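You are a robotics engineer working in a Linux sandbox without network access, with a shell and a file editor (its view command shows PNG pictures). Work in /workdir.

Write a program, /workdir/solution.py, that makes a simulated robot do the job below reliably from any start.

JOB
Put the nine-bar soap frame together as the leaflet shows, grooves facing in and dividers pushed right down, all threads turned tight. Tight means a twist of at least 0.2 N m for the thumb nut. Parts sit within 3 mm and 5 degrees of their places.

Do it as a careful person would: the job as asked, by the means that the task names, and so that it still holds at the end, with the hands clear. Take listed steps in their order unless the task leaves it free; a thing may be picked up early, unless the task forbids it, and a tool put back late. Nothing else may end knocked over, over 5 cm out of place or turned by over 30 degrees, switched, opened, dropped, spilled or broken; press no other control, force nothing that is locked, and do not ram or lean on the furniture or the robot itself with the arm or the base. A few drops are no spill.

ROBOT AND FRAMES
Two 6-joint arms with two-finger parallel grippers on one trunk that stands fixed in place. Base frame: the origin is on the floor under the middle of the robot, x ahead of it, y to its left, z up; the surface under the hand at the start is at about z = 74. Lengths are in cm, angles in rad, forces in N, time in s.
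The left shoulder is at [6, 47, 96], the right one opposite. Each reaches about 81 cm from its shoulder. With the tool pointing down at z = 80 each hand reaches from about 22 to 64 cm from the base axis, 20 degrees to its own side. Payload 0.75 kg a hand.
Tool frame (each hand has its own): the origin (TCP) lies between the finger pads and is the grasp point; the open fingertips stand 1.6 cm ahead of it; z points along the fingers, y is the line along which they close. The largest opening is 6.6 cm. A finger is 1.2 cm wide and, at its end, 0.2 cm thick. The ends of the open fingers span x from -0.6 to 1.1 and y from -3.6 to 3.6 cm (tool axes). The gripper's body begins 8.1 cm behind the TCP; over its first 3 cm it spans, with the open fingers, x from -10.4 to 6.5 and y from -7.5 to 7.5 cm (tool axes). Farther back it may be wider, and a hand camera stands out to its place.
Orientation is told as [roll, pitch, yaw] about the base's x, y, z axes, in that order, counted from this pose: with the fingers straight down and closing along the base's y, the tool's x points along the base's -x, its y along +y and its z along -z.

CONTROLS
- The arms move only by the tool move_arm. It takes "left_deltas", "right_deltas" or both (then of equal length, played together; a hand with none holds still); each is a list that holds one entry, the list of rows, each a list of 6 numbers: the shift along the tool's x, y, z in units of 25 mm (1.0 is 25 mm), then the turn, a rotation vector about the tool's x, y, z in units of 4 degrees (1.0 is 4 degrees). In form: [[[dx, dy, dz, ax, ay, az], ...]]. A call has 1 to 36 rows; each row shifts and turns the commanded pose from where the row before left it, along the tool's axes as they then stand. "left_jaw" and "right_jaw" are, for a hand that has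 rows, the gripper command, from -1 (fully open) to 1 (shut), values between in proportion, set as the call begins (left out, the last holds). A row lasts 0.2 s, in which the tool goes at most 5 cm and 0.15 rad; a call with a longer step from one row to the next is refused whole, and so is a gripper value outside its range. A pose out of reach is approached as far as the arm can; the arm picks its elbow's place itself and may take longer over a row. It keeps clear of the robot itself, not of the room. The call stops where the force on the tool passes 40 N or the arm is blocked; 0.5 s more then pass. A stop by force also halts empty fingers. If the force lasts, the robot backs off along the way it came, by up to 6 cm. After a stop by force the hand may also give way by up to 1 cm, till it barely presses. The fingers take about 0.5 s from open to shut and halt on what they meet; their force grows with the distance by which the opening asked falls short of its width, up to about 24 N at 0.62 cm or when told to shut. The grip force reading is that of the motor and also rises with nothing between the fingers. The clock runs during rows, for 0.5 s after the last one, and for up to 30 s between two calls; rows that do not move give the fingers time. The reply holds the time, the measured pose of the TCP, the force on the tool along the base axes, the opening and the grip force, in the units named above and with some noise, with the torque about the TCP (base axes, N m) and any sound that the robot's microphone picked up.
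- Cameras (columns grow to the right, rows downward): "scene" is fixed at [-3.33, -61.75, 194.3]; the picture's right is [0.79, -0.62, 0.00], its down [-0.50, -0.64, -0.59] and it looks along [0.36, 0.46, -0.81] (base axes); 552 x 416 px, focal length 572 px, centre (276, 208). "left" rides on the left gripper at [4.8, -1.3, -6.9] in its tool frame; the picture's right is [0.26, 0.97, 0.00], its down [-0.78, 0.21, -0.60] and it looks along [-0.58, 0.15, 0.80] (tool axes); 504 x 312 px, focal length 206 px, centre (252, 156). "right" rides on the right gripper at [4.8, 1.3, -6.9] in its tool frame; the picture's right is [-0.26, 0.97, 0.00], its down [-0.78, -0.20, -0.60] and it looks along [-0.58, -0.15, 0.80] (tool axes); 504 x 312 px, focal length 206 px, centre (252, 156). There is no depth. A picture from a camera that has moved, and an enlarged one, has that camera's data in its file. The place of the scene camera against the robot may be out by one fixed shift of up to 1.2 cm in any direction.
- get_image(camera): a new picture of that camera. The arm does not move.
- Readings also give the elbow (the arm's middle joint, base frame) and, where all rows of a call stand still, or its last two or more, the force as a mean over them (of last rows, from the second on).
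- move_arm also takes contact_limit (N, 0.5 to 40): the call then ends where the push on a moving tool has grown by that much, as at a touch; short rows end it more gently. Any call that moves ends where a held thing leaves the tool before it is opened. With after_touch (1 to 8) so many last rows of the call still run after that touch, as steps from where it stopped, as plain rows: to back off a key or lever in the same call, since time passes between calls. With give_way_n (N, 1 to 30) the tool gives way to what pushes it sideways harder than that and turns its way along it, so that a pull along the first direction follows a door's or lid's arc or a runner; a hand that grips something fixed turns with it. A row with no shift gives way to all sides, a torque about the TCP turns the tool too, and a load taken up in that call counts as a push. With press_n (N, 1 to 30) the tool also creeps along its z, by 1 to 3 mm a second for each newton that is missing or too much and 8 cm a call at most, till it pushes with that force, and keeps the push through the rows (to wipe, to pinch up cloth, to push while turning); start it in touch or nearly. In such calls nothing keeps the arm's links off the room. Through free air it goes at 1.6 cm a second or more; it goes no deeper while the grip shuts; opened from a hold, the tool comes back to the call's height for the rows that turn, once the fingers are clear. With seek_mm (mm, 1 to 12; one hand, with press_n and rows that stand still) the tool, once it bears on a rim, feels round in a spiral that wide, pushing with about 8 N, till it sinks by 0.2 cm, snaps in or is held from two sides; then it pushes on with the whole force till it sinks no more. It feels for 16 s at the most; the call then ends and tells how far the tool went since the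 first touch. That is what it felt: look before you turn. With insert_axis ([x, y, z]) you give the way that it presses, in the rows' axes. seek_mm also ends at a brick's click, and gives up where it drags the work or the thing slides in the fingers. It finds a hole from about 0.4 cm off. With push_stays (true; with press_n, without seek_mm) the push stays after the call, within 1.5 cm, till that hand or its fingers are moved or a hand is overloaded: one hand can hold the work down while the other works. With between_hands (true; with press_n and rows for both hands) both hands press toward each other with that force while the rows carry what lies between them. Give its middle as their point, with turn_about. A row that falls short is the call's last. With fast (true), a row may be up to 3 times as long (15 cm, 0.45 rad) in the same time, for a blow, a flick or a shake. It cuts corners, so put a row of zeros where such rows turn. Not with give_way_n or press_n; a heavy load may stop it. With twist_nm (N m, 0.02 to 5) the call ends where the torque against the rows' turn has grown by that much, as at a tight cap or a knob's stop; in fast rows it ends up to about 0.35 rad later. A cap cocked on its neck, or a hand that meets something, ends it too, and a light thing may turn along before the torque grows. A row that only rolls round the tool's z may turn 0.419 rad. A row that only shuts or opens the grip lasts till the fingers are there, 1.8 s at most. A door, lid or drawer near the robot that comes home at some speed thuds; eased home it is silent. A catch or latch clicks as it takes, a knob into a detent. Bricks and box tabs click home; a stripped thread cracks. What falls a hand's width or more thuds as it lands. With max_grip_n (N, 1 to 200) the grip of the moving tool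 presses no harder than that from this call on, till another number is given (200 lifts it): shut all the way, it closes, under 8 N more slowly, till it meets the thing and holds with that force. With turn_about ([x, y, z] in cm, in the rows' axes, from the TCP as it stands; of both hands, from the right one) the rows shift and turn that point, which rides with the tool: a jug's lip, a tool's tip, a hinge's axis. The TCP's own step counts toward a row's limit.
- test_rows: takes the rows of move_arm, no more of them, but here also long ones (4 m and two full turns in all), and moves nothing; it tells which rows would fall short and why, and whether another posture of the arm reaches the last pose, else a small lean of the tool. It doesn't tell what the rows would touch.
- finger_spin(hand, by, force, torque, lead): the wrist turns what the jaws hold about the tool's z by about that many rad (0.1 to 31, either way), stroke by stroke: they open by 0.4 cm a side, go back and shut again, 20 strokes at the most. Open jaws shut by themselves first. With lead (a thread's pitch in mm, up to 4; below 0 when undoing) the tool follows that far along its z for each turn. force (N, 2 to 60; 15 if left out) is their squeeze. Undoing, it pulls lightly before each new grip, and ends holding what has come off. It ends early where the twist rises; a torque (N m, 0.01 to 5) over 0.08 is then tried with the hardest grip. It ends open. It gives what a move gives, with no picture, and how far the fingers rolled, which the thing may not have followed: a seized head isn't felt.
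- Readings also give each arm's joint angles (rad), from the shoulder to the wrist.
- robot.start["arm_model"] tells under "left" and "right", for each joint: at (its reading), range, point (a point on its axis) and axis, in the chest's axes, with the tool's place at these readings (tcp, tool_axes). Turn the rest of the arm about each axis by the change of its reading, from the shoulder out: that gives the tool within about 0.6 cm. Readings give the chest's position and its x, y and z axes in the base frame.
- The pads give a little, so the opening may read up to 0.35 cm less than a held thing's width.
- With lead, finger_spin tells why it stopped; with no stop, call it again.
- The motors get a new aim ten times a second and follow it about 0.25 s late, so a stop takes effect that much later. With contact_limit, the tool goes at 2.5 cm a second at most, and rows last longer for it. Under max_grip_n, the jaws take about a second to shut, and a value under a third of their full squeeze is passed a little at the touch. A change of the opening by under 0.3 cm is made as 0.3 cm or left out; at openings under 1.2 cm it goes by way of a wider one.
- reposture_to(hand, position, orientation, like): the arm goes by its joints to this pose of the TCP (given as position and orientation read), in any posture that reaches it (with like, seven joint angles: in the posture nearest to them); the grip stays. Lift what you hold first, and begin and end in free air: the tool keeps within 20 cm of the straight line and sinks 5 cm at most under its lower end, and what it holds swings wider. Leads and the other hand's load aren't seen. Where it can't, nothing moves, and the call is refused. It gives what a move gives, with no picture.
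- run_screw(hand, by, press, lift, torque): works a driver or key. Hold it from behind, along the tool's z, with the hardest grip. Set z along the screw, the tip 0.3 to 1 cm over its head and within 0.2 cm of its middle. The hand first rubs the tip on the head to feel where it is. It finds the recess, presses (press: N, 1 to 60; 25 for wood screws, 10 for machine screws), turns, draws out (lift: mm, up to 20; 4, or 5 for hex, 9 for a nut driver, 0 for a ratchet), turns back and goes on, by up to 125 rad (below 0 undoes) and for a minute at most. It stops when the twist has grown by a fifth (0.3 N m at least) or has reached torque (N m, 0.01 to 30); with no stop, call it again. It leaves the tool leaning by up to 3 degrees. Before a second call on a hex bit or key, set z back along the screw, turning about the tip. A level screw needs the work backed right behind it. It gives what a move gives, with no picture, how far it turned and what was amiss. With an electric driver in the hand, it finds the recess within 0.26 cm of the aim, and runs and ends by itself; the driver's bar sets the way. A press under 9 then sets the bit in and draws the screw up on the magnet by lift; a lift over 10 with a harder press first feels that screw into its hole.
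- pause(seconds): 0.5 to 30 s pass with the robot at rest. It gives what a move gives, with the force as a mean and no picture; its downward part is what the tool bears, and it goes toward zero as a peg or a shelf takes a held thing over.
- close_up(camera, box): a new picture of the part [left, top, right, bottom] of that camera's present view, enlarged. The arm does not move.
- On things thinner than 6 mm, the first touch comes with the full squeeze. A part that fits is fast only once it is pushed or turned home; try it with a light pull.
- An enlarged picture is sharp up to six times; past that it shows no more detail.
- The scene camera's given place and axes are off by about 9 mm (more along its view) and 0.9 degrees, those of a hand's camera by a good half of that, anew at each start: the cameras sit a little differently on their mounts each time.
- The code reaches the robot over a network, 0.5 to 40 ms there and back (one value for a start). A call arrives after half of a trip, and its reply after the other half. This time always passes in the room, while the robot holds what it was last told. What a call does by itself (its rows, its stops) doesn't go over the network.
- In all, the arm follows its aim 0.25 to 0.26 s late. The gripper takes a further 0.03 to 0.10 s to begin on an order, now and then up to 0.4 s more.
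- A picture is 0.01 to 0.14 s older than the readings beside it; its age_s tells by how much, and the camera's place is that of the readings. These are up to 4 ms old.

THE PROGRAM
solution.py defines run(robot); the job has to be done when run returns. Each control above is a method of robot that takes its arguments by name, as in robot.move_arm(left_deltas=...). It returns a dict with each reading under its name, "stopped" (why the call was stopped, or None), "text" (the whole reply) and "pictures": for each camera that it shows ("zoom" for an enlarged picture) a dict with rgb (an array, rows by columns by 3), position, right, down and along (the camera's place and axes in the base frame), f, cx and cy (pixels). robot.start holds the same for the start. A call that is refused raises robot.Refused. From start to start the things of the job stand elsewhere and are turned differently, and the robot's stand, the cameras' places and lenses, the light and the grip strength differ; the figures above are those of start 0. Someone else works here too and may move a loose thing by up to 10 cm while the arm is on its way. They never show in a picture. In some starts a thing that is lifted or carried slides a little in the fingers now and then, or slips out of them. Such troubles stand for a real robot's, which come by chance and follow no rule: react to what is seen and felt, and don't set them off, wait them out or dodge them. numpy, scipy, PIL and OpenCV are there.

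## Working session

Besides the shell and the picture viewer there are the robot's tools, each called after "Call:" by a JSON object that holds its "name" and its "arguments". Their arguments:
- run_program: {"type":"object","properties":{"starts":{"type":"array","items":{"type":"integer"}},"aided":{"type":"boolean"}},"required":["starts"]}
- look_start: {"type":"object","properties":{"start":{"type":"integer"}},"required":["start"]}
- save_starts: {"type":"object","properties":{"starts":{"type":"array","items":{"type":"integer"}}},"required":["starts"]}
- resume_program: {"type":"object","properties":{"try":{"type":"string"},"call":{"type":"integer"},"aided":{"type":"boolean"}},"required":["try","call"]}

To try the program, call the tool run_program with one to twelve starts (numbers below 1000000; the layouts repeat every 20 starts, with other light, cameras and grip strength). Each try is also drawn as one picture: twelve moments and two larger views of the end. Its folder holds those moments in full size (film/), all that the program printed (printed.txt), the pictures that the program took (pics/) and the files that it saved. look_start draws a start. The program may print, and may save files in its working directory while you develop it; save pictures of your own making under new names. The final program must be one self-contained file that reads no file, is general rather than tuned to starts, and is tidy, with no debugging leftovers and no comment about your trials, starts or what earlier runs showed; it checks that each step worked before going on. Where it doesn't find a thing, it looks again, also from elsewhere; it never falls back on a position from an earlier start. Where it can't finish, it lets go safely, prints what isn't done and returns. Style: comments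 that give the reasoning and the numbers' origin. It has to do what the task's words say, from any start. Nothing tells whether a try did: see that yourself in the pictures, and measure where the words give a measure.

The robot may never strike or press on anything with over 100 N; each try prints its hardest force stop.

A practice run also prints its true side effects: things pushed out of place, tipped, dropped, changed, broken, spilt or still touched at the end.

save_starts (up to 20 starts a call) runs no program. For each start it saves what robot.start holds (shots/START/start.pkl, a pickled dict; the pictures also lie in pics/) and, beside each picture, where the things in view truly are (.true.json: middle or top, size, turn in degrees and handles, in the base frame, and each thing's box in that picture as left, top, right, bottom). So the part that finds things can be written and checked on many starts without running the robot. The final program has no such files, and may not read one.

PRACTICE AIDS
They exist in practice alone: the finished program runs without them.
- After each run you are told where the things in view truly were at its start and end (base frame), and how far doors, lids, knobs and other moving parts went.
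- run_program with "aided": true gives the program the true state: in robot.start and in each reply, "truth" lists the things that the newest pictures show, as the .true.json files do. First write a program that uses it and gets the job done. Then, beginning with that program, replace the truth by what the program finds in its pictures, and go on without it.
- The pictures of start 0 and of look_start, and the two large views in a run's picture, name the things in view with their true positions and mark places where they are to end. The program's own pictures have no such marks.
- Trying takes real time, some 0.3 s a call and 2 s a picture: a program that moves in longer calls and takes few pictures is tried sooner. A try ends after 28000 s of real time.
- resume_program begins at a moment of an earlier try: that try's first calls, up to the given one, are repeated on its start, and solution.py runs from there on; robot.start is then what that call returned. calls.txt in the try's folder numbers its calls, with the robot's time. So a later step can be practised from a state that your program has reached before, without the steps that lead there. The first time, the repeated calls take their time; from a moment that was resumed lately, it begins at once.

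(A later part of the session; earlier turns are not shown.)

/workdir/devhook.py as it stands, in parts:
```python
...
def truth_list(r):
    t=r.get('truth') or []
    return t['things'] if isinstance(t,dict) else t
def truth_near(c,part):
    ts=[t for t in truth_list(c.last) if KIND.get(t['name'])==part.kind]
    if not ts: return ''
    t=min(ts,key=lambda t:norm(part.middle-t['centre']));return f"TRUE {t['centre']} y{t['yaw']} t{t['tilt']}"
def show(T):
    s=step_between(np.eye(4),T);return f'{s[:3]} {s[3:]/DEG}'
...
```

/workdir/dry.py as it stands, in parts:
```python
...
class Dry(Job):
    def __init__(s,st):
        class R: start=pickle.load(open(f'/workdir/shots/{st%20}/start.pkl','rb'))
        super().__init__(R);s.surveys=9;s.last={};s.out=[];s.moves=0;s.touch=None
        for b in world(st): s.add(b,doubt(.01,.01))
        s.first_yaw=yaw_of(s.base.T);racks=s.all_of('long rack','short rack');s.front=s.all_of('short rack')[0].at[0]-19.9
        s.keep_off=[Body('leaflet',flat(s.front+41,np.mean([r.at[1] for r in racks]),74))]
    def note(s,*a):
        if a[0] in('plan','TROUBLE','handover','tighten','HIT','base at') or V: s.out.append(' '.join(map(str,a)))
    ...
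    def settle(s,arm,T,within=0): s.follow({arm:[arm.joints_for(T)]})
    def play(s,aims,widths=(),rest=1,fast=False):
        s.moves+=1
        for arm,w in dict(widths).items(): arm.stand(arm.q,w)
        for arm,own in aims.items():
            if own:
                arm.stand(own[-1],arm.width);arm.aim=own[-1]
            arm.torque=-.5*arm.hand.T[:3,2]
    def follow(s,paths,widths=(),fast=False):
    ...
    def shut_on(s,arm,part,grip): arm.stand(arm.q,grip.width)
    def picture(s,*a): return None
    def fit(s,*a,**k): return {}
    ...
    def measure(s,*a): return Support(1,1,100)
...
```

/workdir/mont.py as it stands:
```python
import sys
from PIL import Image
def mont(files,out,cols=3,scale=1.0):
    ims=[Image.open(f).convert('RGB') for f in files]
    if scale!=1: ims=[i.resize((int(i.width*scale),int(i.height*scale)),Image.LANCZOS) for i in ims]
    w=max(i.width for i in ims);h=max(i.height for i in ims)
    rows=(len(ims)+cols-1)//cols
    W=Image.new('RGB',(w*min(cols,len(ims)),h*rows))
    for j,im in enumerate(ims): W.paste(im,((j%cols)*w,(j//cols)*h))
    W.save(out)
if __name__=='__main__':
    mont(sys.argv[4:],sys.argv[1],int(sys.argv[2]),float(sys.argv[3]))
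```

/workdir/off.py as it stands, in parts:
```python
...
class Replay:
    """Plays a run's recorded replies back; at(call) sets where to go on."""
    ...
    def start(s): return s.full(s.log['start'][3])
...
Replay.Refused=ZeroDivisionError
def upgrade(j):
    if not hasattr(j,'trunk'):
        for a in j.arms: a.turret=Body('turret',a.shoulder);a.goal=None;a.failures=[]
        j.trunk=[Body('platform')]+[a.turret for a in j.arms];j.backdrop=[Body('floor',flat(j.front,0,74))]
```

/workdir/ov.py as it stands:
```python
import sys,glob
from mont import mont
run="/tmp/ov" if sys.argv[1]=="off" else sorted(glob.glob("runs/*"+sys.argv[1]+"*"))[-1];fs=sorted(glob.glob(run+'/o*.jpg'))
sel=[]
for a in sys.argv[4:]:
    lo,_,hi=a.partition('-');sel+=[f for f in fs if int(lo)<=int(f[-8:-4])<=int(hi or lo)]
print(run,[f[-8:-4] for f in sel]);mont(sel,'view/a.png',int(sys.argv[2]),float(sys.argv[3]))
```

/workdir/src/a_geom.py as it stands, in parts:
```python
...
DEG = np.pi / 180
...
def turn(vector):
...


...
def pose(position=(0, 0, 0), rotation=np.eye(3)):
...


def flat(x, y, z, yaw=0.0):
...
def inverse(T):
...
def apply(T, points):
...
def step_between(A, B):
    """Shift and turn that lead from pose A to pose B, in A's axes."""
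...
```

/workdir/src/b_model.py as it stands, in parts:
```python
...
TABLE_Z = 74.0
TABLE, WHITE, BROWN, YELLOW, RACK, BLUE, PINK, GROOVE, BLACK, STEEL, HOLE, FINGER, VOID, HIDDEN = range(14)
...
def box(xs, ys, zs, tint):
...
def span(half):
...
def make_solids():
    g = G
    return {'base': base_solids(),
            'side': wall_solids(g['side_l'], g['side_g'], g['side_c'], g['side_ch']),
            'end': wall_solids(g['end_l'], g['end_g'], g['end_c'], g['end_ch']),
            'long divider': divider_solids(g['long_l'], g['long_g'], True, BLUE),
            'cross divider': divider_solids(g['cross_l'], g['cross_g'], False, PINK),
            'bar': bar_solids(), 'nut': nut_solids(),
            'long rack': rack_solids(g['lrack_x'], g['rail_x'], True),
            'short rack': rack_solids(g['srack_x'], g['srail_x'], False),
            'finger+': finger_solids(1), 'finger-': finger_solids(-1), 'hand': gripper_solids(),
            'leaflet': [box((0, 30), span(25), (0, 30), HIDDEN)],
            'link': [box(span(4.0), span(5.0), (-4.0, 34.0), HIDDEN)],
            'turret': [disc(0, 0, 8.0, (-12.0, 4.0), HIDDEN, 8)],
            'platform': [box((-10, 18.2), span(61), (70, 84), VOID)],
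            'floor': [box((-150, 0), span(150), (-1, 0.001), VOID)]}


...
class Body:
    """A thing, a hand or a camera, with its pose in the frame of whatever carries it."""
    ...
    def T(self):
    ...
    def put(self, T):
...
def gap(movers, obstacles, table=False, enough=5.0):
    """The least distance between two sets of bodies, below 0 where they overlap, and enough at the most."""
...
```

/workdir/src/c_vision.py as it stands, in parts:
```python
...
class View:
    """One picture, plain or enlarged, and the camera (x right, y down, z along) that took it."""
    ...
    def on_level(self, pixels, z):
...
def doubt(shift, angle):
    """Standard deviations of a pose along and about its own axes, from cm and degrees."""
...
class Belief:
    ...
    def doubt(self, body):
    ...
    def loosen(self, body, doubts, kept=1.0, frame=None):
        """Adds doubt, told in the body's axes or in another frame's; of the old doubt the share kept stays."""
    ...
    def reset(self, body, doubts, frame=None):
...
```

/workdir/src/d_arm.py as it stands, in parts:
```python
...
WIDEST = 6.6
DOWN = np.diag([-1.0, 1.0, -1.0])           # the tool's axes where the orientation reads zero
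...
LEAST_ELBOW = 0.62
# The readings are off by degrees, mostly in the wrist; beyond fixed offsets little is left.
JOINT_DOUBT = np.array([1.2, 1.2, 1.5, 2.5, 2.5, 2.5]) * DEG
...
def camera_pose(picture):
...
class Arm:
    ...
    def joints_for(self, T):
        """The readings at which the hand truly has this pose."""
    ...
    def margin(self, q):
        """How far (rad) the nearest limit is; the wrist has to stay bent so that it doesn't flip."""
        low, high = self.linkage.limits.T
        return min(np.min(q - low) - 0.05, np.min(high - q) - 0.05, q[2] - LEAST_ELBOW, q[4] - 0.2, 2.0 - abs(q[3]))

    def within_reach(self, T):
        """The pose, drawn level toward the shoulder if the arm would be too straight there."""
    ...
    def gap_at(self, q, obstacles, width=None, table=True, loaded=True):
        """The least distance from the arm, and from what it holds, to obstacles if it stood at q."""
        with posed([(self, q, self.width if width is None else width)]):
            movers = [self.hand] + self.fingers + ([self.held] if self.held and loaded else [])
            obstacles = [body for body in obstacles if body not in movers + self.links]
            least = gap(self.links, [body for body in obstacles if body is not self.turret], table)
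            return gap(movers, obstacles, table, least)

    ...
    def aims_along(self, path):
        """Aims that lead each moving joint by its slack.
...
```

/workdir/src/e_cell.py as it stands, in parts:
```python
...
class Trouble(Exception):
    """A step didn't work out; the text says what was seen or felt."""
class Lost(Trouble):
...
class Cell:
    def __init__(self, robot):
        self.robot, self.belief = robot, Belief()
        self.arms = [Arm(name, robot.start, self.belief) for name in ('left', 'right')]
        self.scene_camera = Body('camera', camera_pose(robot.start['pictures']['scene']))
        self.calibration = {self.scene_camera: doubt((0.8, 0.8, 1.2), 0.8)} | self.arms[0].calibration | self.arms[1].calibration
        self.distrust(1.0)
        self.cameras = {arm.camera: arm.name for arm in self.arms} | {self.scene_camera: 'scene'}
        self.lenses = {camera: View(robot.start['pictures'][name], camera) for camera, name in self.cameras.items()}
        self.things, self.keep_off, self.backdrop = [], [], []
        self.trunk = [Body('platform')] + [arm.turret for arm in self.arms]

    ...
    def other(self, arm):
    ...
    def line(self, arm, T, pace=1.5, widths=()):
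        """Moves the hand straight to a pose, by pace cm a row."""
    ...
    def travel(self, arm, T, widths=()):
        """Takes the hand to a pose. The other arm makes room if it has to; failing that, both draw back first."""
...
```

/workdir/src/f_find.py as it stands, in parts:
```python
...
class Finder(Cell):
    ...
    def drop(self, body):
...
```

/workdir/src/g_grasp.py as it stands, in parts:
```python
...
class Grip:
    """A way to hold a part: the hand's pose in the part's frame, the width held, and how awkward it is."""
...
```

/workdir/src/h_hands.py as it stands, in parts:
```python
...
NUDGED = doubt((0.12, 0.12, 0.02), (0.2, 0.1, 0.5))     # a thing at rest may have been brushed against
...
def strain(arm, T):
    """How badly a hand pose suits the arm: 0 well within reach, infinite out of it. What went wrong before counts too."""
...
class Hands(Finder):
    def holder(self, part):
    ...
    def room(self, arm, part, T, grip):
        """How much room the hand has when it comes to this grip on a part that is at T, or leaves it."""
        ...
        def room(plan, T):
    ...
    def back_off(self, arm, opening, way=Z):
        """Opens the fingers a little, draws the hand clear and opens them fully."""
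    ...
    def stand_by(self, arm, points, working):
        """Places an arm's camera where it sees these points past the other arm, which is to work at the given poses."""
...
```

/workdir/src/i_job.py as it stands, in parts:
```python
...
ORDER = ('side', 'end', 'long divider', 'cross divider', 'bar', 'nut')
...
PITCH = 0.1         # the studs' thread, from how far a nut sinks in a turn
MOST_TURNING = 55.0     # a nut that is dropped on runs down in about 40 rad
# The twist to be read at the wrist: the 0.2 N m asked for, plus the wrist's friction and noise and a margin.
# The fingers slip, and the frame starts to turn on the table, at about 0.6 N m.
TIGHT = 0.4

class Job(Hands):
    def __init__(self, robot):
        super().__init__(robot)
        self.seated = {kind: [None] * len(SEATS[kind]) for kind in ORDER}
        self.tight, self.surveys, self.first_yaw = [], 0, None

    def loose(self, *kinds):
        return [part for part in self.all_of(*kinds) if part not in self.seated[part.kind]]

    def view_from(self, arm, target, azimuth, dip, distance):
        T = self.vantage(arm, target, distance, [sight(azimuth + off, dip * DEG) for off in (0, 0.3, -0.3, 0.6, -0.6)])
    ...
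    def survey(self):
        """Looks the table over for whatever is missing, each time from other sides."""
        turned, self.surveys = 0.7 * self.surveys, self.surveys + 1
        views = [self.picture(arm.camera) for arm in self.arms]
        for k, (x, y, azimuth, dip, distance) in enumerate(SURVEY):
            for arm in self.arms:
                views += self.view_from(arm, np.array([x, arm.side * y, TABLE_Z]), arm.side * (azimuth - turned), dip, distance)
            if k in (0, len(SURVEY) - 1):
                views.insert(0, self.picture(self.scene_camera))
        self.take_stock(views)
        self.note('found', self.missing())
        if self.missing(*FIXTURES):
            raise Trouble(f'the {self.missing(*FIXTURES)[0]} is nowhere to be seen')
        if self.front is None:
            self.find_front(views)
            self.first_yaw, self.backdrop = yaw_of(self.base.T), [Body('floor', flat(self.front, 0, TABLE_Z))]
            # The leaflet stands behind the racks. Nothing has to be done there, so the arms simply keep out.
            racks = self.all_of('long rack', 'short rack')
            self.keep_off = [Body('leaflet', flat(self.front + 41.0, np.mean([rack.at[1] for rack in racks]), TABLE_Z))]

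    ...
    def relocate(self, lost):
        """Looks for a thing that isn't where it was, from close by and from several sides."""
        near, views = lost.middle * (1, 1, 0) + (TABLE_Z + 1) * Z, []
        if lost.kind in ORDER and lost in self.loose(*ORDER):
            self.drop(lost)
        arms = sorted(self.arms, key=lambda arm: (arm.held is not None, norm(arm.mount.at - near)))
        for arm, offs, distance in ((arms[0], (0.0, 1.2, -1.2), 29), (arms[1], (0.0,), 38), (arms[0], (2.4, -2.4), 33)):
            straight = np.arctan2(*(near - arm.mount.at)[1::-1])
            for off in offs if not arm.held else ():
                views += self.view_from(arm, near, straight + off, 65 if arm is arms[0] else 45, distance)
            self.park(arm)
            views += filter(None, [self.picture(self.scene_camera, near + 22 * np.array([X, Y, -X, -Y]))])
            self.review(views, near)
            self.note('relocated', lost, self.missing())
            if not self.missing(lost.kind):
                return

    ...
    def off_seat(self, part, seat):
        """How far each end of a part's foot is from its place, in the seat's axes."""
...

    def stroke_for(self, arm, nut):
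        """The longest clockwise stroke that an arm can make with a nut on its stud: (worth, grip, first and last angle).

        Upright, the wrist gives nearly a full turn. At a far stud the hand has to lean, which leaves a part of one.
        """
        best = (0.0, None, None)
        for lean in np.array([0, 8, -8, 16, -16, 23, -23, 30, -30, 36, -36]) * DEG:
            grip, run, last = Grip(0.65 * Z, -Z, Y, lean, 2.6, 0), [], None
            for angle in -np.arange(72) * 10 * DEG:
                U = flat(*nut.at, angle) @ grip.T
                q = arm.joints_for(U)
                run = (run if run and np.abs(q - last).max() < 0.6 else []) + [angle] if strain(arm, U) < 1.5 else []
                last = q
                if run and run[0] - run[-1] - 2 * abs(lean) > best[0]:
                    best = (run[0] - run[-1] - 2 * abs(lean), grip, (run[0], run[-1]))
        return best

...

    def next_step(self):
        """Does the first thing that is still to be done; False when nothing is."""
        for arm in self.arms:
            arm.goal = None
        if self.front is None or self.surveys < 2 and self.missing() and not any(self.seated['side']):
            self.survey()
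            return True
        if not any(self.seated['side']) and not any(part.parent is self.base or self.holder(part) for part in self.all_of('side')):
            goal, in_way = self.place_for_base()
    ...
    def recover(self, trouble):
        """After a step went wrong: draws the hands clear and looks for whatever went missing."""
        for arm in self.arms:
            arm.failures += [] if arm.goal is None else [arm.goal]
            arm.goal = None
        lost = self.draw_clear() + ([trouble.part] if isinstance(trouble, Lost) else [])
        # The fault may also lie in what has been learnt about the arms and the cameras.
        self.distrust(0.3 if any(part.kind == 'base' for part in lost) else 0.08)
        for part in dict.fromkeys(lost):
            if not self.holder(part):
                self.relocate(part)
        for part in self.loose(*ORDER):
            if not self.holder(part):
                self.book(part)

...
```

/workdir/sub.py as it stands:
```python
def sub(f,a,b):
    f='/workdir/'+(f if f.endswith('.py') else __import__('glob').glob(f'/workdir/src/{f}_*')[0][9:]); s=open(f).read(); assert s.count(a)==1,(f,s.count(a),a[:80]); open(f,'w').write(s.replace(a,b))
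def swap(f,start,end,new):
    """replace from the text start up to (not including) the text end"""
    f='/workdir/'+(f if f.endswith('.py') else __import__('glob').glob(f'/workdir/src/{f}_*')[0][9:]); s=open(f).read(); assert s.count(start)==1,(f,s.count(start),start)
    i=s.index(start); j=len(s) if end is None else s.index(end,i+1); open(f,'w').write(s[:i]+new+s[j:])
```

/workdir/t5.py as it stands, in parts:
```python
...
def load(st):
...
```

View /workdir/view/a.png

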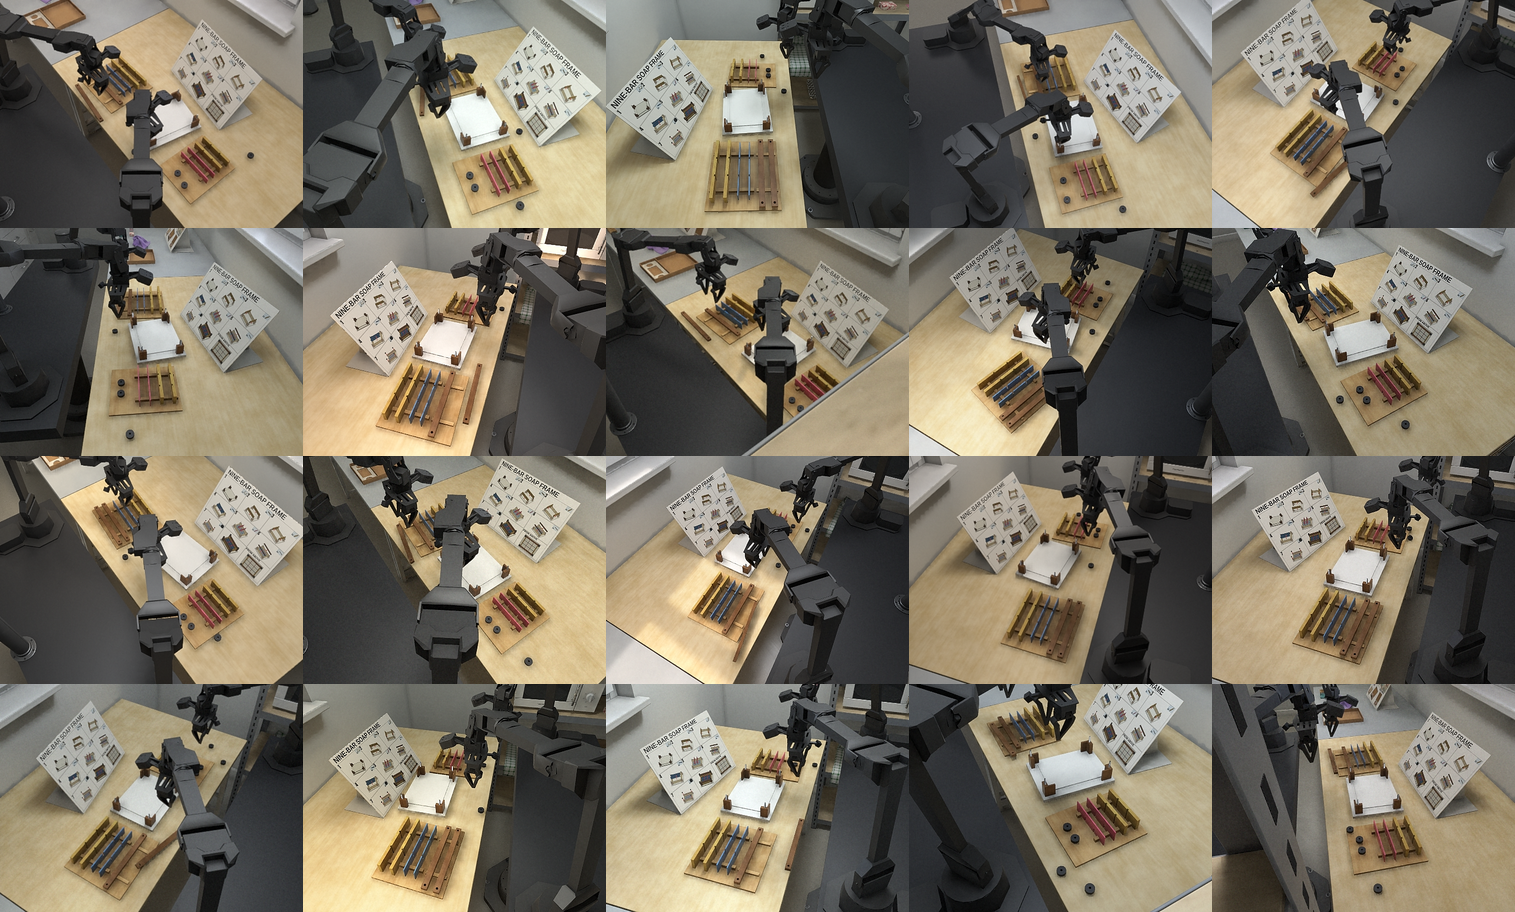

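```bash
cd /workdir && awk -F'[][ ]' '$2>=600 && $2<=790' runs/029_start91/log.txt | grep -v -e refind -e 'stand by' | cut -c1-170 | sed 's/  */ /g; s/array//g' | head -70; cat > /tmp/p.py <<'EOF'
from off import *
r=Replay('029_start91')
for n in list(range(650,668))+list(range(700,712)):
    e=r.log[n];x=e[3];ts=truth_list(x)
    if 'right_position' in x and e[1]=='move_arm':
        b=[t for t in ts if t['name']=='frame base'];nu=[t for t in ts if t['name']=='thumb nut' and t['centre'][0]>46]
        print(n,len(e[2].get('right_deltas',[[]])[0]),e[2].get('right_jaw'),x['right_position'],x['right_grip_width'],x['right_wrist_force'],x['right_ft_torque'],b and (b[0]['centre'][:2],b[0]['yaw']),nu and (nu[0]['centre'],nu[0]['yaw']))
EOF
python3 - < /tmp/p.py
```

```text
[604 966s] judged {base: ([ 0.87, 0.86, 1359. ]), nut: ([ 0.76, 0.74, 250. ])}
[608 969s] shut nut 2.59 [ 0.58 -0.28 0.07] [ -0.01 0. 118.05]
[613 978s] shut nut 2.4 [ 0.62 -0.37 0.05] [ 0.1 -0.24 116.23]
[618 985s] shut nut 2.57 [ 0.58 -0.3 -0. ] [ -0.18 0.16 116.19]
[624 993s] shut nut 2.57 [ 0.6 -0.3 -0.08] [ -0.26 -0.16 116.11]
[629 1001s] shut nut 2.59 [ 0.6 -0.31 0.2 ] [ -0.05 -0.01 116.69]
[635 1012s] shut nut 2.4 [ 0.62 -0.35 0.26] [ 0.38 0.14 116.7 ]
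[648 1028s] shut nut 2.57 [ 0.64 -0.37 0.03] [ -0.02 -0.16 116.85]
[656 1039s] twist 40.2 0.23 2.43 [-0.07 -0.06 -0.04] [ 0.1 -0.21 -1.04]
[657 1041s] twist 40.3 0.3 2.43 [-0.06 -0.07 -0.03] [ 0.18 -0.25 -1.44]
[662 1046s] shut nut 2.57 [ 0.58 -0.34 -0.05] [ -0.07 0.2 108.92]
[663 1047s] twist 40.5 0.13 2.43 [ 0.11 -0.01 -0.12] [ 0.13 0.33 -0.43]
[665 1051s] stopped: stopped in row 5 (right hand): the held thing left the tool; the commanded pose is now the measured one
[665 1051s] TROUBLE the fingers came off the nut
[670 1055s] tighten right [0.35 0. 2.2 ] [ 0. 180. 0.] 5.41 0.08485738732352388
[675 1066s] judged {base: ([ 0.85, 0.83, 1281. ]), nut: ([ 0.8 , 0.76, 249. ])}
[679 1069s] shut nut 2.51 [ 0.71 -0.21 -0.1 ] [ 0.3 0.11 147.99]
[681 1072s] TROUBLE the fingers came off the nut
[686 1079s] tighten right [0.76 0. 2.21] [ -0. -164. -0.] 5.93 0.04355967307009223
[691 1088s] judged {base: ([ 0.83, 0.81, 1260. ]), nut: ([ 0.74, 0.63, 234. ])}
[694 1091s] shut nut 2.48 [ 1.27 -0.55 0.16] [-34.88 0.19 121.72]
[695 1093s] twist 0.7 0.22 2.4 [ 0.2 -0.04 -0.01] [-0.15 0.14 -1.24]
[696 1094s] twist 0.9 0.33 2.54 [ 0.38 -0.01 0.01] [ 0.16 0.82 -1.5 ]
[697 1095s] twist 1.1 0.24 2.54 [0.66 0. 0.07] [ 0.23 0.6 -0.63]
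[698 1096s] twist 1.3 0.15 2.4 [0.9 0.06 0.14] [ 0.09 0.82 -0.44]
[700 1099s] TROUBLE the fingers came off the nut
[705 1105s] tighten right [0.35 0. 2.2 ] [ 0. 180. 0.] 5.06 0.0478209825806033
[711 1116s] wider base [ 0.2 0.1 1378. ] [ 0.79 0.77 1263. ]
[711 1119s] judged {base: ([ 0.79, 0.77, 1263. ]), nut: ([ 0.54, 0.47, 297. ])}
[711 1119s] TROUBLE a nut is not where it was
[720 1180s] relocated nut []
[720 1181s] tighten right [0.35 0. 2.2 ] [ 0. 180. 0.] 4.71 0.049381487305851124
[725 1196s] wider base [ 0.49 0.31 1147. ] [ 0.68 0.59 991. ]
[725 1199s] judged {base: ([ 0.68, 0.59, 991. ]), nut: ([ 0.49, 0.47, 261. ])}
[725 1199s] TROUBLE a nut is not where it was
[734 1223s] relocated nut []
[734 1224s] tighten right [-0.09 0. 2.4 ] [ 0. 164. 0.] 5.06 0.049585221922725964
[738 1235s] wider base [ 0.63 0.58 1127. ] [ 0.83 0.82 1107. ]
[738 1235s] judged {base: ([ 0.83, 0.82, 1107. ]), nut: ([ 0.77, 0.74, 279. ])}
[746 1241s] shut nut 2.43 [-0.11 -0.04 -0.05] [ 46.67 -0.26 161.32]
[747 1242s] twist 0.7 0.16 2.43 [ 0.48 0.06 -0.09] [-0.15 0.2 0.16]
[748 1244s] twist 0.9 0.36 2.46 [ 0.48 0. -0.09] [ 0.1 0.47 -1.07]
[749 1244s] twist 1.1 0.21 2.46 [ 0.67 -0.03 -0.13] [-0.16 0.51 -0.64]
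[751 1247s] stopped: stopped in row 4 (right hand): the held thing left the tool; the commanded pose is now the measured one
[751 1247s] TROUBLE the fingers came off the nut
[756 1253s] tighten right [0.35 0. 2.2 ] [ 0. 180. 0.] 4.36 0.040303801069740075
[760 1258s] wider base [ 0.22 0.1 593. ] [ 0.84 0.8 636. ]
[760 1258s] judged {base: ([ 0.84, 0.8 , 636. ]), nut: ([ 0.78, 0.75, 186. ])}
[764 1261s] shut nut 2.4 [0.71 0.17 0.04] [ -0.89 -0.06 -151.21]
[765 1263s] twist 0.7 0.25 2.35 [ 0.79 -0.05 -0.01] [-0.55 1.03 -0.76]
[766 1264s] twist 0.9 0.36 2.27 [ 0.76 -0.22 -0.01] [-0.31 1.09 -1.29]
[767 1266s] TROUBLE the fingers came off the nut
[772 1271s] tighten right [0.35 0. 2.2 ] [ 0. 180. 0.] 4.01 0.07890119202080825
[775 1276s] wider base [ 0.31 0.11 616. ] [ 0.85 0.82 681. ]
[775 1276s] judged {base: ([ 0.85, 0.82, 681. ]), nut: ([ 0.76, 0.72, 203. ])}
[779 1279s] shut nut 2.59 [0.55 0.25 0.17] [ -0.27 -0.03 -130.39]
[780 1281s] twist 0.7 0.33 2.54 [0.27 0.01 0.11] [-0.48 0.73 -1.7 ]
[782 1284s] TROUBLE the fingers came off the nut
[787 1289s] tighten right [0.35 0. 2.2 ] [ 0. 180. 0.] 3.67 0.06736644249774315
650 5 None [45.62, -14.39, 83.77] 2.57 [-5.8, -7.0, -0.2] [0.13, -0.07, 0.02] ([37.7, -3.0], -90.0) []
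651 5 None [45.69, -14.34, 83.75] 2.57 [-9.9, -9.7, 0.6] [0.04, -0.24, 0.05] ([37.7, -3.0], -90.0) []
652 5 None [45.82, -14.37, 83.74] 2.57 [-8.5, -7.1, 1.9] [0.02, 0.06, 0.06] ([37.7, -3.0], -90.0) []
653 5 None [46.1, -14.45, 83.72] 2.43 [-2.2, -1.5, 2.6] [-0.13, -0.04, 0.07] ([37.7, -2.9], -90.0) []
654 5 None [46.11, -14.65, 83.73] 2.43 [3.6, 2.3, 5.2] [-0.12, 0.19, 0.1] ([37.7, -2.9], -90.0) []
655 5 None [45.94, -14.78, 83.7] 2.43 [4.9, 3.2, -0.9] [-0.11, 0.12, 0.09] ([37.7, -2.9], -89.0) []
656 5 None [45.73, -14.73, 83.71] 2.43 [5.7, 3.0, 3.4] [-0.22, 0.13, 0.23] ([37.7, -2.9], -89.0) []
657 3 None [45.68, -14.7, 83.7] 2.43 [-0.9, -1.9, 2.0] [0.01, -0.12, 0.3] ([37.7, -2.9], -89.0) []
658 3 -0.21212121212121215 [45.64, -14.76, 83.71] 4.02 [-0.1, -0.2, -2.1] [0.11, -0.13, 0.01] ([37.7, -2.9], -89.0) []
659 23 None [45.54, -14.53, 83.76] 4.02 [-0.3, -1.0, -2.7] [0.05, -0.15, -0.01] ([37.7, -2.9], -89.0) []
661 4 None [45.79, -14.57, 83.78] 4.02 [-1.3, -1.4, -1.5] [-0.01, -0.04, 0.02] ([37.7, -2.9], -89.0) []
662 4 1.0 [45.76, -14.51, 83.81] 2.57 [-0.7, -0.7, -0.4] [-0.15, 0.08, -0.04] ([37.8, -2.9], -89.0) []
663 3 None [45.87, -14.47, 83.8] 2.43 [-6.7, -6.3, 2.1] [0.07, -0.1, 0.13] ([37.8, -2.9], -89.0) []
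664 5 None [46.35, -14.67, 83.81] 2.35 [2.2, -3.4, 3.0] [-0.04, 0.13, -0.02] ([37.7, -2.9], -89.0) []
665 5 None [46.76, -15.57, 83.87] 0.0 [1.4, 1.3, -0.1] [-0.07, 0.04, -0.02] ([37.7, -2.6], -89.0) []
667 4 0.6363636363636364 [46.75, -15.59, 83.85] 1.19 [1.6, 0.9, 0.0] [-0.09, 0.05, 0.01] ([37.7, -2.6], -89.0) []
700 5 None [46.2, -14.17, 83.76] 0.92 [-13.4, -16.3, 6.2] [-0.06, -0.21, 0.14] ([37.7, -1.8], -87.0) ([46.5, -13.1, 82.2], -119.0)
702 4 0.35757575757575755 [46.17, -13.9, 83.58] 2.13 [-7.0, -10.9, 1.2] [-0.12, 0.05, -0.03] ([37.7, -1.8], -86.0) ([46.5, -13.0, 82.2], -119.0)
703 4 0.3545454545454545 [46.19, -13.88, 83.57] 2.13 [-6.2, -9.8, 1.3] [-0.12, 0.03, -0.07] ([37.7, -1.8], -86.0) ([46.5, -13.0, 82.2], -119.0)
704 7 None [45.8, -13.29, 85.1] 2.11 [5.8, 6.3, 0.3] [-0.08, 0.14, 0.0] ([37.8, -1.7], -86.0) ([46.5, -13.0, 82.2], -119.0)
705 6 -1.0 [45.68, -13.08, 88.37] 6.56 [2.6, 1.0, -0.8] [-0.09, 0.08, -0.03] ([37.8, -1.7], -86.0) ([46.5, -13.0, 82.2], -119.0)
706 21 -1.0 [45.5, -13.77, 87.87] 6.56 [3.9, 2.9, 0.5] [-0.09, 0.06, 0.0] ([37.8, -1.7], -86.0) ([46.5, -13.0, 82.2], -119.0)
707 0 None [45.47, -13.78, 87.86] 6.56 [2.3, 1.0, 0.6] [-0.07, 0.06, -0.03] ([37.8, -1.7], -86.0) ([46.5, -13.0, 82.2], -119.0)
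708 0 None [45.47, -13.78, 87.87] 6.56 [1.8, 2.0, 0.6] [-0.07, 0.05, 0.02] ([37.8, -1.7], -86.0) ([46.5, -13.0, 82.2], -119.0)
```

```bash
cd /workdir && cat > /tmp/p.py <<'EOF'
from off import *
import re
for d in sorted(glob.glob('runs/02[89]*')):
    r=Replay(d[5:]);L=open(d+'/log.txt').read().split('\n')
    ts=[(int(l[1:].split()[0]),l.split()[3],l) for l in L if '] tighten ' in l]
    for k,(n0,a,l) in enumerate(ts[:5]):
        n1=ts[k+1][0] if k+1<len(ts) else 9999;tw=[];gf=[]
        for n in range(n0+1,n1):
            e=r.log.get(n)
            if not e or e[1]!='move_arm' or not e[2].get('fast') or a+'_deltas' not in e[2] or e[3][a+'_grip_width']>3: continue
            x=e[3];R=Rotation.from_euler('xyz',x[a+'_orientation']).as_matrix()@DOWN
            tw.append(-np.array(x[a+'_ft_torque'])@R[:,2]);gf.append(x[a+'_grasp_force'])
        if len(tw)>6:
            tw=np.array(tw);k0=np.argmax(tw>.13);fr=tw[:max(k0-1,1)]
            print(d[-2:],a[0],'lean',abs(round(180-max(abs(float(v)) for v in re.findall(r'-?[\d.]+',l.split('] [')[1].split(']')[0])))),f'F{np.median(gf):.0f} n{len(tw)} free {fr.mean():.3f}+-{fr.std():.3f}',' '.join(f'{v*100:.0f}' for v in tw[max(k0-2,0):][:16]))
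EOF
python3 - < /tmp/p.py
```

```text
60 l lean 0 F25 n25 free 0.029+-0.015 4 9 14 52
60 l lean 0 F25 n23 free 0.046+-0.037 5 13 46
60 r lean 16 F25 n33 free -0.022+-0.037 7 9 14 29 35 48
60 l lean 0 F25 n27 free 0.034+-0.022 5 8 14 27 18 0 45
65 r lean 0 F33 n25 free 0.053+-0.032 3 12 29 31 29 12 75
65 r lean 0 F33 n25 free 0.044+-0.038 8 11 16 17 27 28 38 49
65 r lean 0 F33 n28 free 0.035+-0.025 3 5 16 14 36 43
65 l lean 0 F33 n29 free 0.037+-0.025 10 8 15 21 19 31 30 30 5 64
72 r lean 0 F26 n25 free 0.043+-0.023 7 11 16 28 36 49
72 r lean 0 F26 n27 free 0.041+-0.029 11 3 16 20 23 2 45
72 l lean 0 F26 n24 free 0.045+-0.026 9 10 17 23 23 31 37 50
72 l lean 0 F26 n24 free 0.039+-0.029 7 10 18 23 16 39 54
83 r lean 0 F28 n22 free 0.036+-0.037 3 12 25 10 49
83 r lean 0 F28 n23 free 0.045+-0.035 2 9 16 18 36 44
83 r lean 0 F28 n22 free 0.044+-0.024 10 12 32 35 44
83 l lean 0 F28 n26 free 0.046+-0.025 5 5 17 17 11 31 33 40 56
84 l lean 0 F33 n26 free 0.045+-0.020 6 11 26 36 24 7 47
84 l lean 0 F33 n24 free 0.033+-0.030 7 9 15 21 32 39 54
84 r lean 8 F33 n32 free 0.025+-0.031 8 8 16 18 24 29 28 11 64
84 l lean 0 F33 n26 free 0.048+-0.020 5 10 16 19 26 27 32 13 57
88 r lean 0 F31 n24 free 0.060+-0.030 4 8 26 16 1 72
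88 l lean 0 F31 n26 free 0.041+-0.027 7 9 19 32 40 58
88 r lean 0 F31 n25 free 0.044+-0.025 5 9 14 20 22 23 27 22 7 51
88 r lean 30 F31 n42 free -0.066+-0.040 2 3 15 32 37 25 10 43
89 r lean 0 F33 n22 free 0.029+-0.037 9 -2 23 34 44
89 l lean 0 F33 n23 free 0.041+-0.022 8 9 18 29 37 53
89 r lean 8 F33 n33 free 0.022+-0.042 -0 9 20 21 23 25 36 38 15 49
91 r lean 0 F26 n27 free 0.038+-0.028 10 9 23 30 13 -2 -2
93 r lean 0 F21 n27 free 0.040+-0.025 7 9 33 39 16 52
93 r lean 8 F21 n26 free 0.027+-0.040 8 8 15 18 18 23 18 30 43
93 l lean 0 F21 n24 free 0.040+-0.028 9 10 13 12 3 41 52
93 l lean 0 F21 n23 free 0.033+-0.043 13 10 46
95 r lean 0 F29 n24 free 0.039+-0.029 5 11 25 22 34 43
95 r lean 0 F29 n23 free 0.043+-0.028 5 6 14 26 36 50
95 l lean 0 F29 n25 free 0.041+-0.021 8 9 13 18 25 30 31 44
95 l lean 0 F29 n28 free 0.035+-0.026 8 11 22 28 30 27 8 5 51
99 r lean 0 F32 n23 free 0.044+-0.020 4 12 31 42 51
99 r lean 0 F32 n23 free 0.037+-0.036 7 8 13 34 39 51
99 l lean 0 F32 n26 free 0.039+-0.023 7 6 15 20 21 22 22 25 34 47
99 l lean 0 F32 n26 free 0.041+-0.030 10 13 17 33 36 38 23 16 48
```

```bash
cd /workdir && python3 ov.py 029_start91 3 0.5 709-711 790-792 | tail -2
```

```text
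runs/029_start91 ['0709', '0710', '0711', '0790', '0791', '0792']
```

View /workdir/view/a.png

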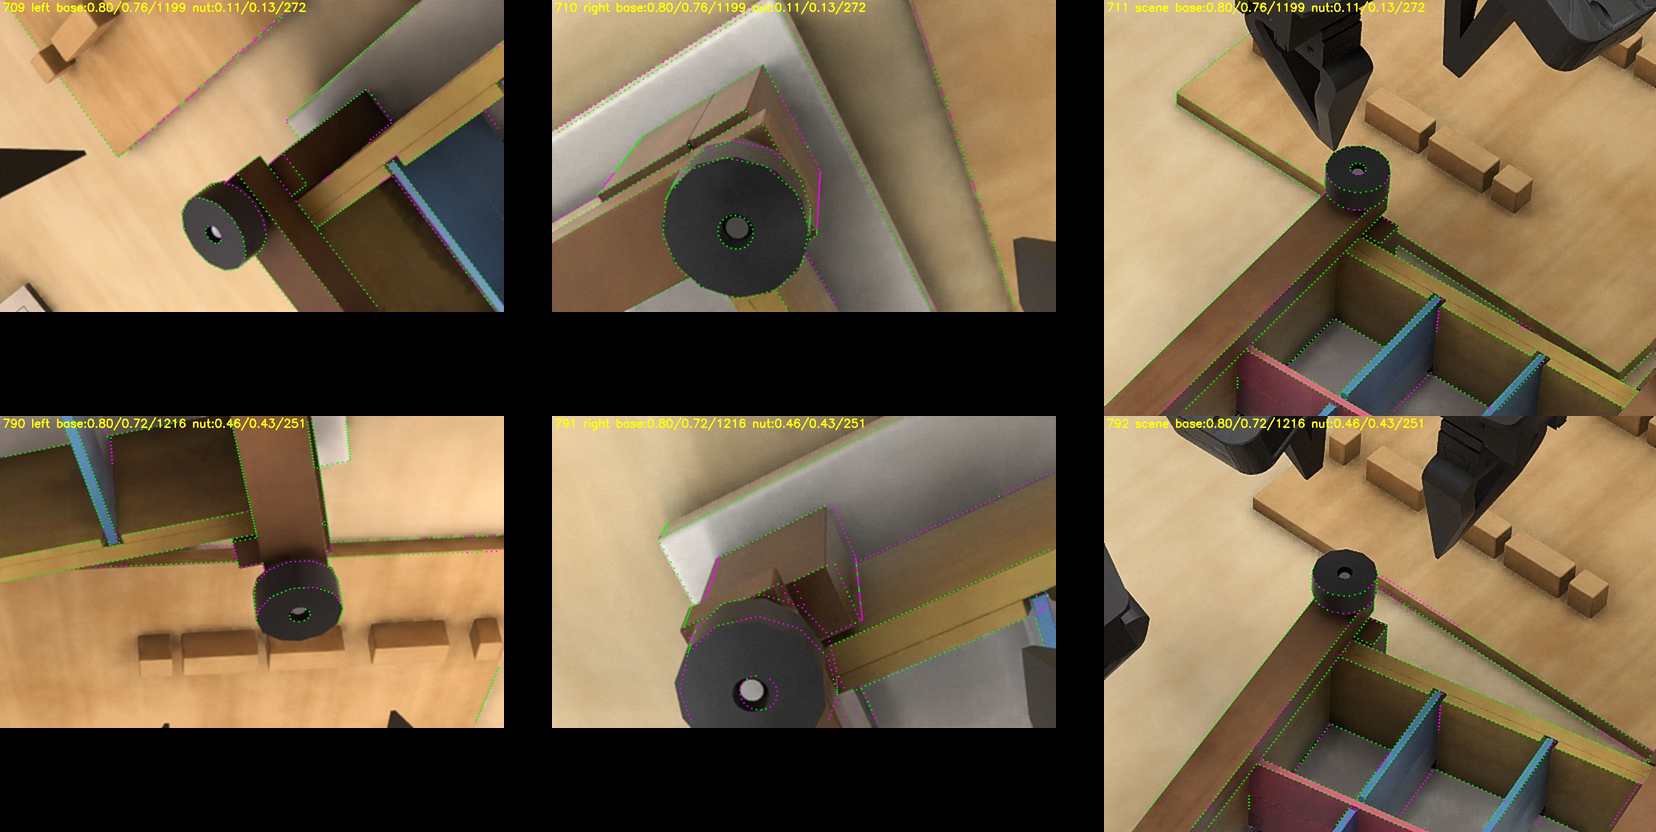

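```bash
cd /workdir && cat > /tmp/p.py <<'EOF'
from off import *
for st,px in((4,(522,294)),(10,(22/.55,(645-456)/.55)),(8,((1203-909)/.55,(410-228)/.55))):
    s=pickle.load(open(f'shots/{st}/start.pkl','rb'));p=s['pictures']['scene'];v=View(p,Body('camera',camera_pose(p)))
    print(v.on_level(np.array(px),83.3),p['position'])
EOF
python3 - < /tmp/p.py; cat > /tmp/p.py <<'EOF'
from sub import *
sub('d','''        """How far (rad) the nearest limit is; the wrist has to stay bent so that it doesn't flip."""
        low, high = self.linkage.limits.T
        return min(np.min(q - low) - 0.05, np.min(high - q) - 0.05, q[2] - LEAST_ELBOW, q[4] - 0.2, 2.0 - abs(q[3]))
''','''        """How far (rad) the nearest limit is; the wrist has to stay bent so that it doesn't flip."""
        low, high = self.linkage.limits.T
        return min(np.min(q - low) - 0.05, np.min(high - q) - 0.05, q[1] + MOST_BACKWARD, q[2] - LEAST_ELBOW,
                   q[4] - 0.2, 2.0 - abs(q[3]))
''')
sub('d','''# The readings are off by degrees''','''# Leaning back no farther than this, the elbow stays over the robot's own platform, clear of the furniture round it.
MOST_BACKWARD = 0.38
# The readings are off by degrees''')
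sub('d','''            least = gap(self.links, [body for body in obstacles if body is not self.turret], table)
''','''            least = gap(self.links, [body for body in obstacles if body is not self.turret and body.kind != 'rear'], table)
''')
sub('b','''            'floor':''','''            'rear': [box((-30, 2), span(61), (70, 200), HIDDEN)],
            'room': [box((-60, 0), (side * 62, side * 100), (0, 130), HIDDEN) for side in (1, -1)],
            'floor':''')
sub('e','''        self.things, self.keep_off, self.backdrop = [], [], []
''','''        self.things, self.backdrop = [], []
        # No camera shows what stands behind the shoulders or beside the platform, so the hands stay out of there.
        self.keep_off = [Body('rear'), Body('room', flat(20.0, 0, TABLE_Z))]
''')
sub('i','''            self.keep_off = [Body('leaflet',''','''            self.keep_off[1].put(flat(self.front, 0, TABLE_Z))
            self.keep_off += [Body('leaflet',''')
sub('dry.py',"s.keep_off=[Body('leaflet'","s.keep_off[1].put(flat(s.front,0,74));s.keep_off+=[Body('leaflet'")

swap('i','    def stroke_for(','    def next_step(','''    def strokes_for(self, arm, nut):
        """For each lean of the hand, the longest clockwise stroke with a nut on its stud: (cost, arm, grip, angles).

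        Upright, the wrist gives nearly a full turn. At a far stud the hand has to lean, which leaves a part of one.
        """
        strokes = []
        for lean in np.outer((0, 8, 16, 23, 30, 36, 42), (DEG, -DEG)).ravel()[1:]:
            grip, runs, last = Grip(0.65 * Z, -Z, Y, lean, 2.6, 0), [[]], np.zeros(6)
            for angle in -np.arange(72) * 10 * DEG:
                U = flat(*nut.at, angle) @ grip.T
                q, fits = arm.joints_for(U), strain(arm, U) < 1.5
                runs += [[]] * bool(not fits or np.abs(q - last).max() > 0.6)
                runs[-1], last = runs[-1] + [angle] * bool(fits), q
            angles = max(runs, key=len)
            if len(angles) > 3:
                strokes.append((-(len(angles) - 1) * (1 - 1.3 * lean ** 2), arm, grip, angles))
        return strokes

    def is_tight(self, nut):
        """Whether the wrist has felt a nut tight: once by a wide margin, or three times by a smaller one.

        A reading is good to about 0.03 N m. Between 0.25 and 0.6 N m, by the nut's angle, the fingers slip round it.
        """
        twists = np.sort(self.twists.get(nut, []) + [0.0] * 3)
        return twists[-1] > TIGHT + 0.15 or twists[-3] > TIGHT + 0.05

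    def tighten(self, nut, seat):
        """Runs a nut down its stud, stroke by stroke, till the wrist feels it tight."""
        base = self.base
        for _, arm, grip, angles in sorted((own for arm in self.arms for own in self.strokes_for(arm, nut)), key=cost_of):
            if all(self.room(arm, nut, flat(*nut.at, angle), grip) > 0.1 for angle in angles[::3]):
                break
        else:
            raise Trouble('no hand can turn the nut on this stud')
        first, last, upright = angles[0], angles[-1], -grip.T[2, 2]
        height, turned, angle = np.clip(self.off_seat(nut, seat)[0, 2], 0, 0.65), 0.0, first
        self.note('tighten', arm.name, show(grip.T), round(first - last, 2), height)

        def at(angle, lift=0.0):
            sunk = min(turned * PITCH / (2 * np.pi), height)
            return flat(*apply(base.T, seat[:3, 3] + (height - sunk + lift) * Z), angle) @ grip.T

        def arc(start, end, pace, lift=0.0):
            return [arm.joints_for(at(angle, lift)) for angle in np.linspace(start, end, int(abs(end - start) / pace) + 2)[1:]]

        arm.goal = at(first)
        self.travel(arm, arm.within_reach(at(first, 4.0)), {arm: WIDEST})
        self.stand_by(self.other(arm), nut.corners, [at(angle) for angle in np.linspace(first, last, 9)])
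        if not self.measure(nut) and nut not in self.twists:
            raise Lost(nut)
        self.line(arm, at(first), 1.0, {arm: grip.opening})
        while not self.is_tight(nut) and turned < MOST_TURNING:
            self.settle(arm, at(angle))
            self.shut_on(arm, nut, grip)
            twists, walked = self.twists.setdefault(nut, []), 0.0
            # Fingers that slip round a snug nut walk off it sideways, and have to take hold anew in time.
            while not self.is_tight(nut) and angle > last + 0.05 and walked < 0.35:
                # Once the nut bears, the twist grows by up to 0.5 N m per rad; so it is read after every short piece.
                bears = max(twists[-6:], default=0.0) > 0.1
                piece = min(0.2 if bears else max((height - 0.18) * 2 * np.pi / PITCH - turned, 0.7), angle - last)
                aims = arm.aims_along(arc(angle, angle - piece, 0.3 if first - last > 5.0 else 0.15, -0.1))[:-1]
                if self.play({arm: aims}, rest=0, fast=True) or arm.width < 2.0:
                    raise Trouble('the fingers came off the nut')
                angle, turned = angle - piece, turned + piece
                twists.append((-arm.torque @ arm.hand.T[:3, 2] - WRIST_FRICTION * (upright > 0.98)) / upright)
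                walked = abs(step_between(at(angle), arm.hand.T)[0]) * (bears or twists[-1] > 0.1)
                if bears or twists[-1] > 0.1: self.note('twist', round(turned, 1), round(twists[-1], 2), arm.width, show(inverse(at(angle)) @ arm.hand.T))
            self.play({arm: [arm.q]}, {arm: grip.opening}, rest=2)
            if not self.is_tight(nut):
                if angle < last + 0.6:
                    self.follow({arm: arc(angle, first, 0.3)}, fast=True)
                    angle = first
                self.belief.loosen(base, NUDGED * (0.5, 0.5, 0, 0, 0, 0.5) * (3 if walked else 1))
                self.belief.loosen(nut, doubt((0.01, 0.01, 0.1), (0.1, 0.1, 15.0)))
                self.fit(list(filter(None, [self.picture(self.other(arm).camera, base.corners)])))
        self.back_off(arm, grip.opening)
        nut.local = seat @ pose(max(height - turned * PITCH / (2 * np.pi), 0) * Z)
        self.belief.reset(nut, doubt((0.03, 0.03, 0.25), (0.5, 0.5, 15.0)))
        self.belief.loosen(base, NUDGED * (2, 2, 0, 0, 0, 2))
        self.measure(nut, 0.0)
        self.note('tight', round(turned, 1), np.sort(self.twists[nut])[-3:], self.off_seat(nut, seat)[0], truth_near(self, nut))
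        if not self.is_tight(nut) or self.off_seat(nut, seat)[0, 2] > 0.3:
            del self.twists[nut][:]
            raise Trouble(f'after {turned:.0f} rad the nut is not tight on its bar')
        self.tight.append(nut)

''')
swap('i','# The twist to be read at the wrist','\n\nclass Job','''TIGHT = 0.2         # N m, as asked for
WRIST_FRICTION = 0.04   # N m, what the last joint reads while it spins a free nut
''')
sub('i','''        self.tight, self.surveys, self.first_yaw = [], 0, None
''','''        self.tight, self.twists, self.surveys, self.first_yaw = [], {}, 0, None
''')
sub('i','''        if lost.kind in ORDER and lost in self.loose(*ORDER):
            self.drop(lost)
''','''        if lost.kind in ORDER:
            self.seated[lost.kind] = [None if part is lost else part for part in self.seated[lost.kind]]
            self.drop(lost)
''')
sub('i','''            if not self.holder(part):
                self.relocate(part)
''','''            if not self.holder(part) and part in self.things:
                self.relocate(part)
''')
sub('off.py',"def upgrade(j):\n","def upgrade(j):\n    if not hasattr(j,'twists'): j.twists={}\n")
EOF
python3 - < /tmp/p.py; export OPENBLAS_NUM_THREADS=1; (python3 dry.py 9 4 3 13 > o1.txt 2>&1 &); timeout 575 python3 dry.py 0 12 8 10 > o2.txt 2>&1; sleep 25; cat o1.txt o2.txt
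```

```text
[-17.15   0.28  83.3 ] [ -3.58  68.41 191.95]
[-19.34   0.55  83.3 ] [ -1.79 -54.4  191.81]
[-22.04  -0.37  83.3 ] [ -0.63  64.51 187.26]
9 done 18 moves 345 87s [43.66 -3.7 ] 175 over 4.0 sL0.5 sL8.9> sR0.4 eR0.1 eR3.6 lL1.5 lL5.1 cR0.1 cR0.6 bL0.4 bL6.8> bR1.3 nR0.0 nR0.4 nR0.8 nR8.0
4 done 18 moves 342 61s [35.8  1.4] -180 over 1.0 sL0.1 sL2.7 eR0.2 eR2.1 lL0.1 lL0.2 cR0.0 cR0.4 bL0.1 bL4.4 nR0.0 nL0.0 nR0.3 nR4.9> nL0.8
3 done 18 moves 351 82s [ 32.8 -13.9] -90 over 1.0 sL2.7 sL6.6 eR0.1 eR0.1 lL2.7 lL4.1 cR0.1 cR0.1 bL1.8 bR5.5 nR0.0 nR0.0 nR0.0 nR0.3
    handover right 1.4 [1.35 0.95 0.6 ] [  -0.   -127.28  127.28] [-3.35  0.    1.8 ] [180.   0.   0.] [29.63  7.79 95.58] [ 26.96  46.7  112.74]
13 done 18 moves 343 70s [32.55 -0.5 ] -90 over -3.7 sL0.1 sL0.5 eR0.1 eR4.4> eL0.2 lL0.1 lL0.1 cR0.1 cR0.2 bL0.0 bL0.5 nR0.0 nR0.0 nL0.3 nR1.2
0 done 18 moves 343 57s [37.8  1.3] 180 over 4.0 sL0.1 sL4.9 eR0.2 eR3.0 lL0.1 lL0.4 cR0.1 cR0.7 bL0.1 bL3.6 nR0.0 nR0.7 nR1.0 nR6.6> nL0.3
12 done 18 moves 372 90s [37.8 -2.6] -90 over 1.0 sL0.1 sL2.4 eR0.1 eR4.7> eL0.6 lL0.4 lL0.8 cR0.1 cR0.4 bL0.1 bR0.8 nR0.0 nL0.0 nR0.0 nR4.0> nL0.0
    HIT -0.1 reach_for pick
    handover left 1.4 [1.56 0.97 0.6 ] [  -8.61 -123.13  123.13] [-1.87  0.    1.92] [  0. 172.   0.] [36.   -7.58 95.58] [45.  0.  0.]
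8 done 18 moves 362 68s [35.92 -5.  ] -10 over 2.5 sL0.1 sL4.6> sR0.1 eR0.1 eR0.2 lL0.4 lL2.2 cR0.1 cR0.1 bL0.1 bL4.5> bR0.1 nR0.0 nR0.0 nR0.1 nR2.6
    HIT -0.1 put_down stow
10 done 18 moves 343 64s [32.8  2.9] -90 over 1.0 sL0.1 sL0.2 eR0.1 eR4.5> eL0.2 lL0.1 lL0.1 cR0.1 cR1.6 bL0.1 bL0.2 nL0.0 nR0.0 nR0.0 nR2.6
    HIT -0.1 put_down stow
```

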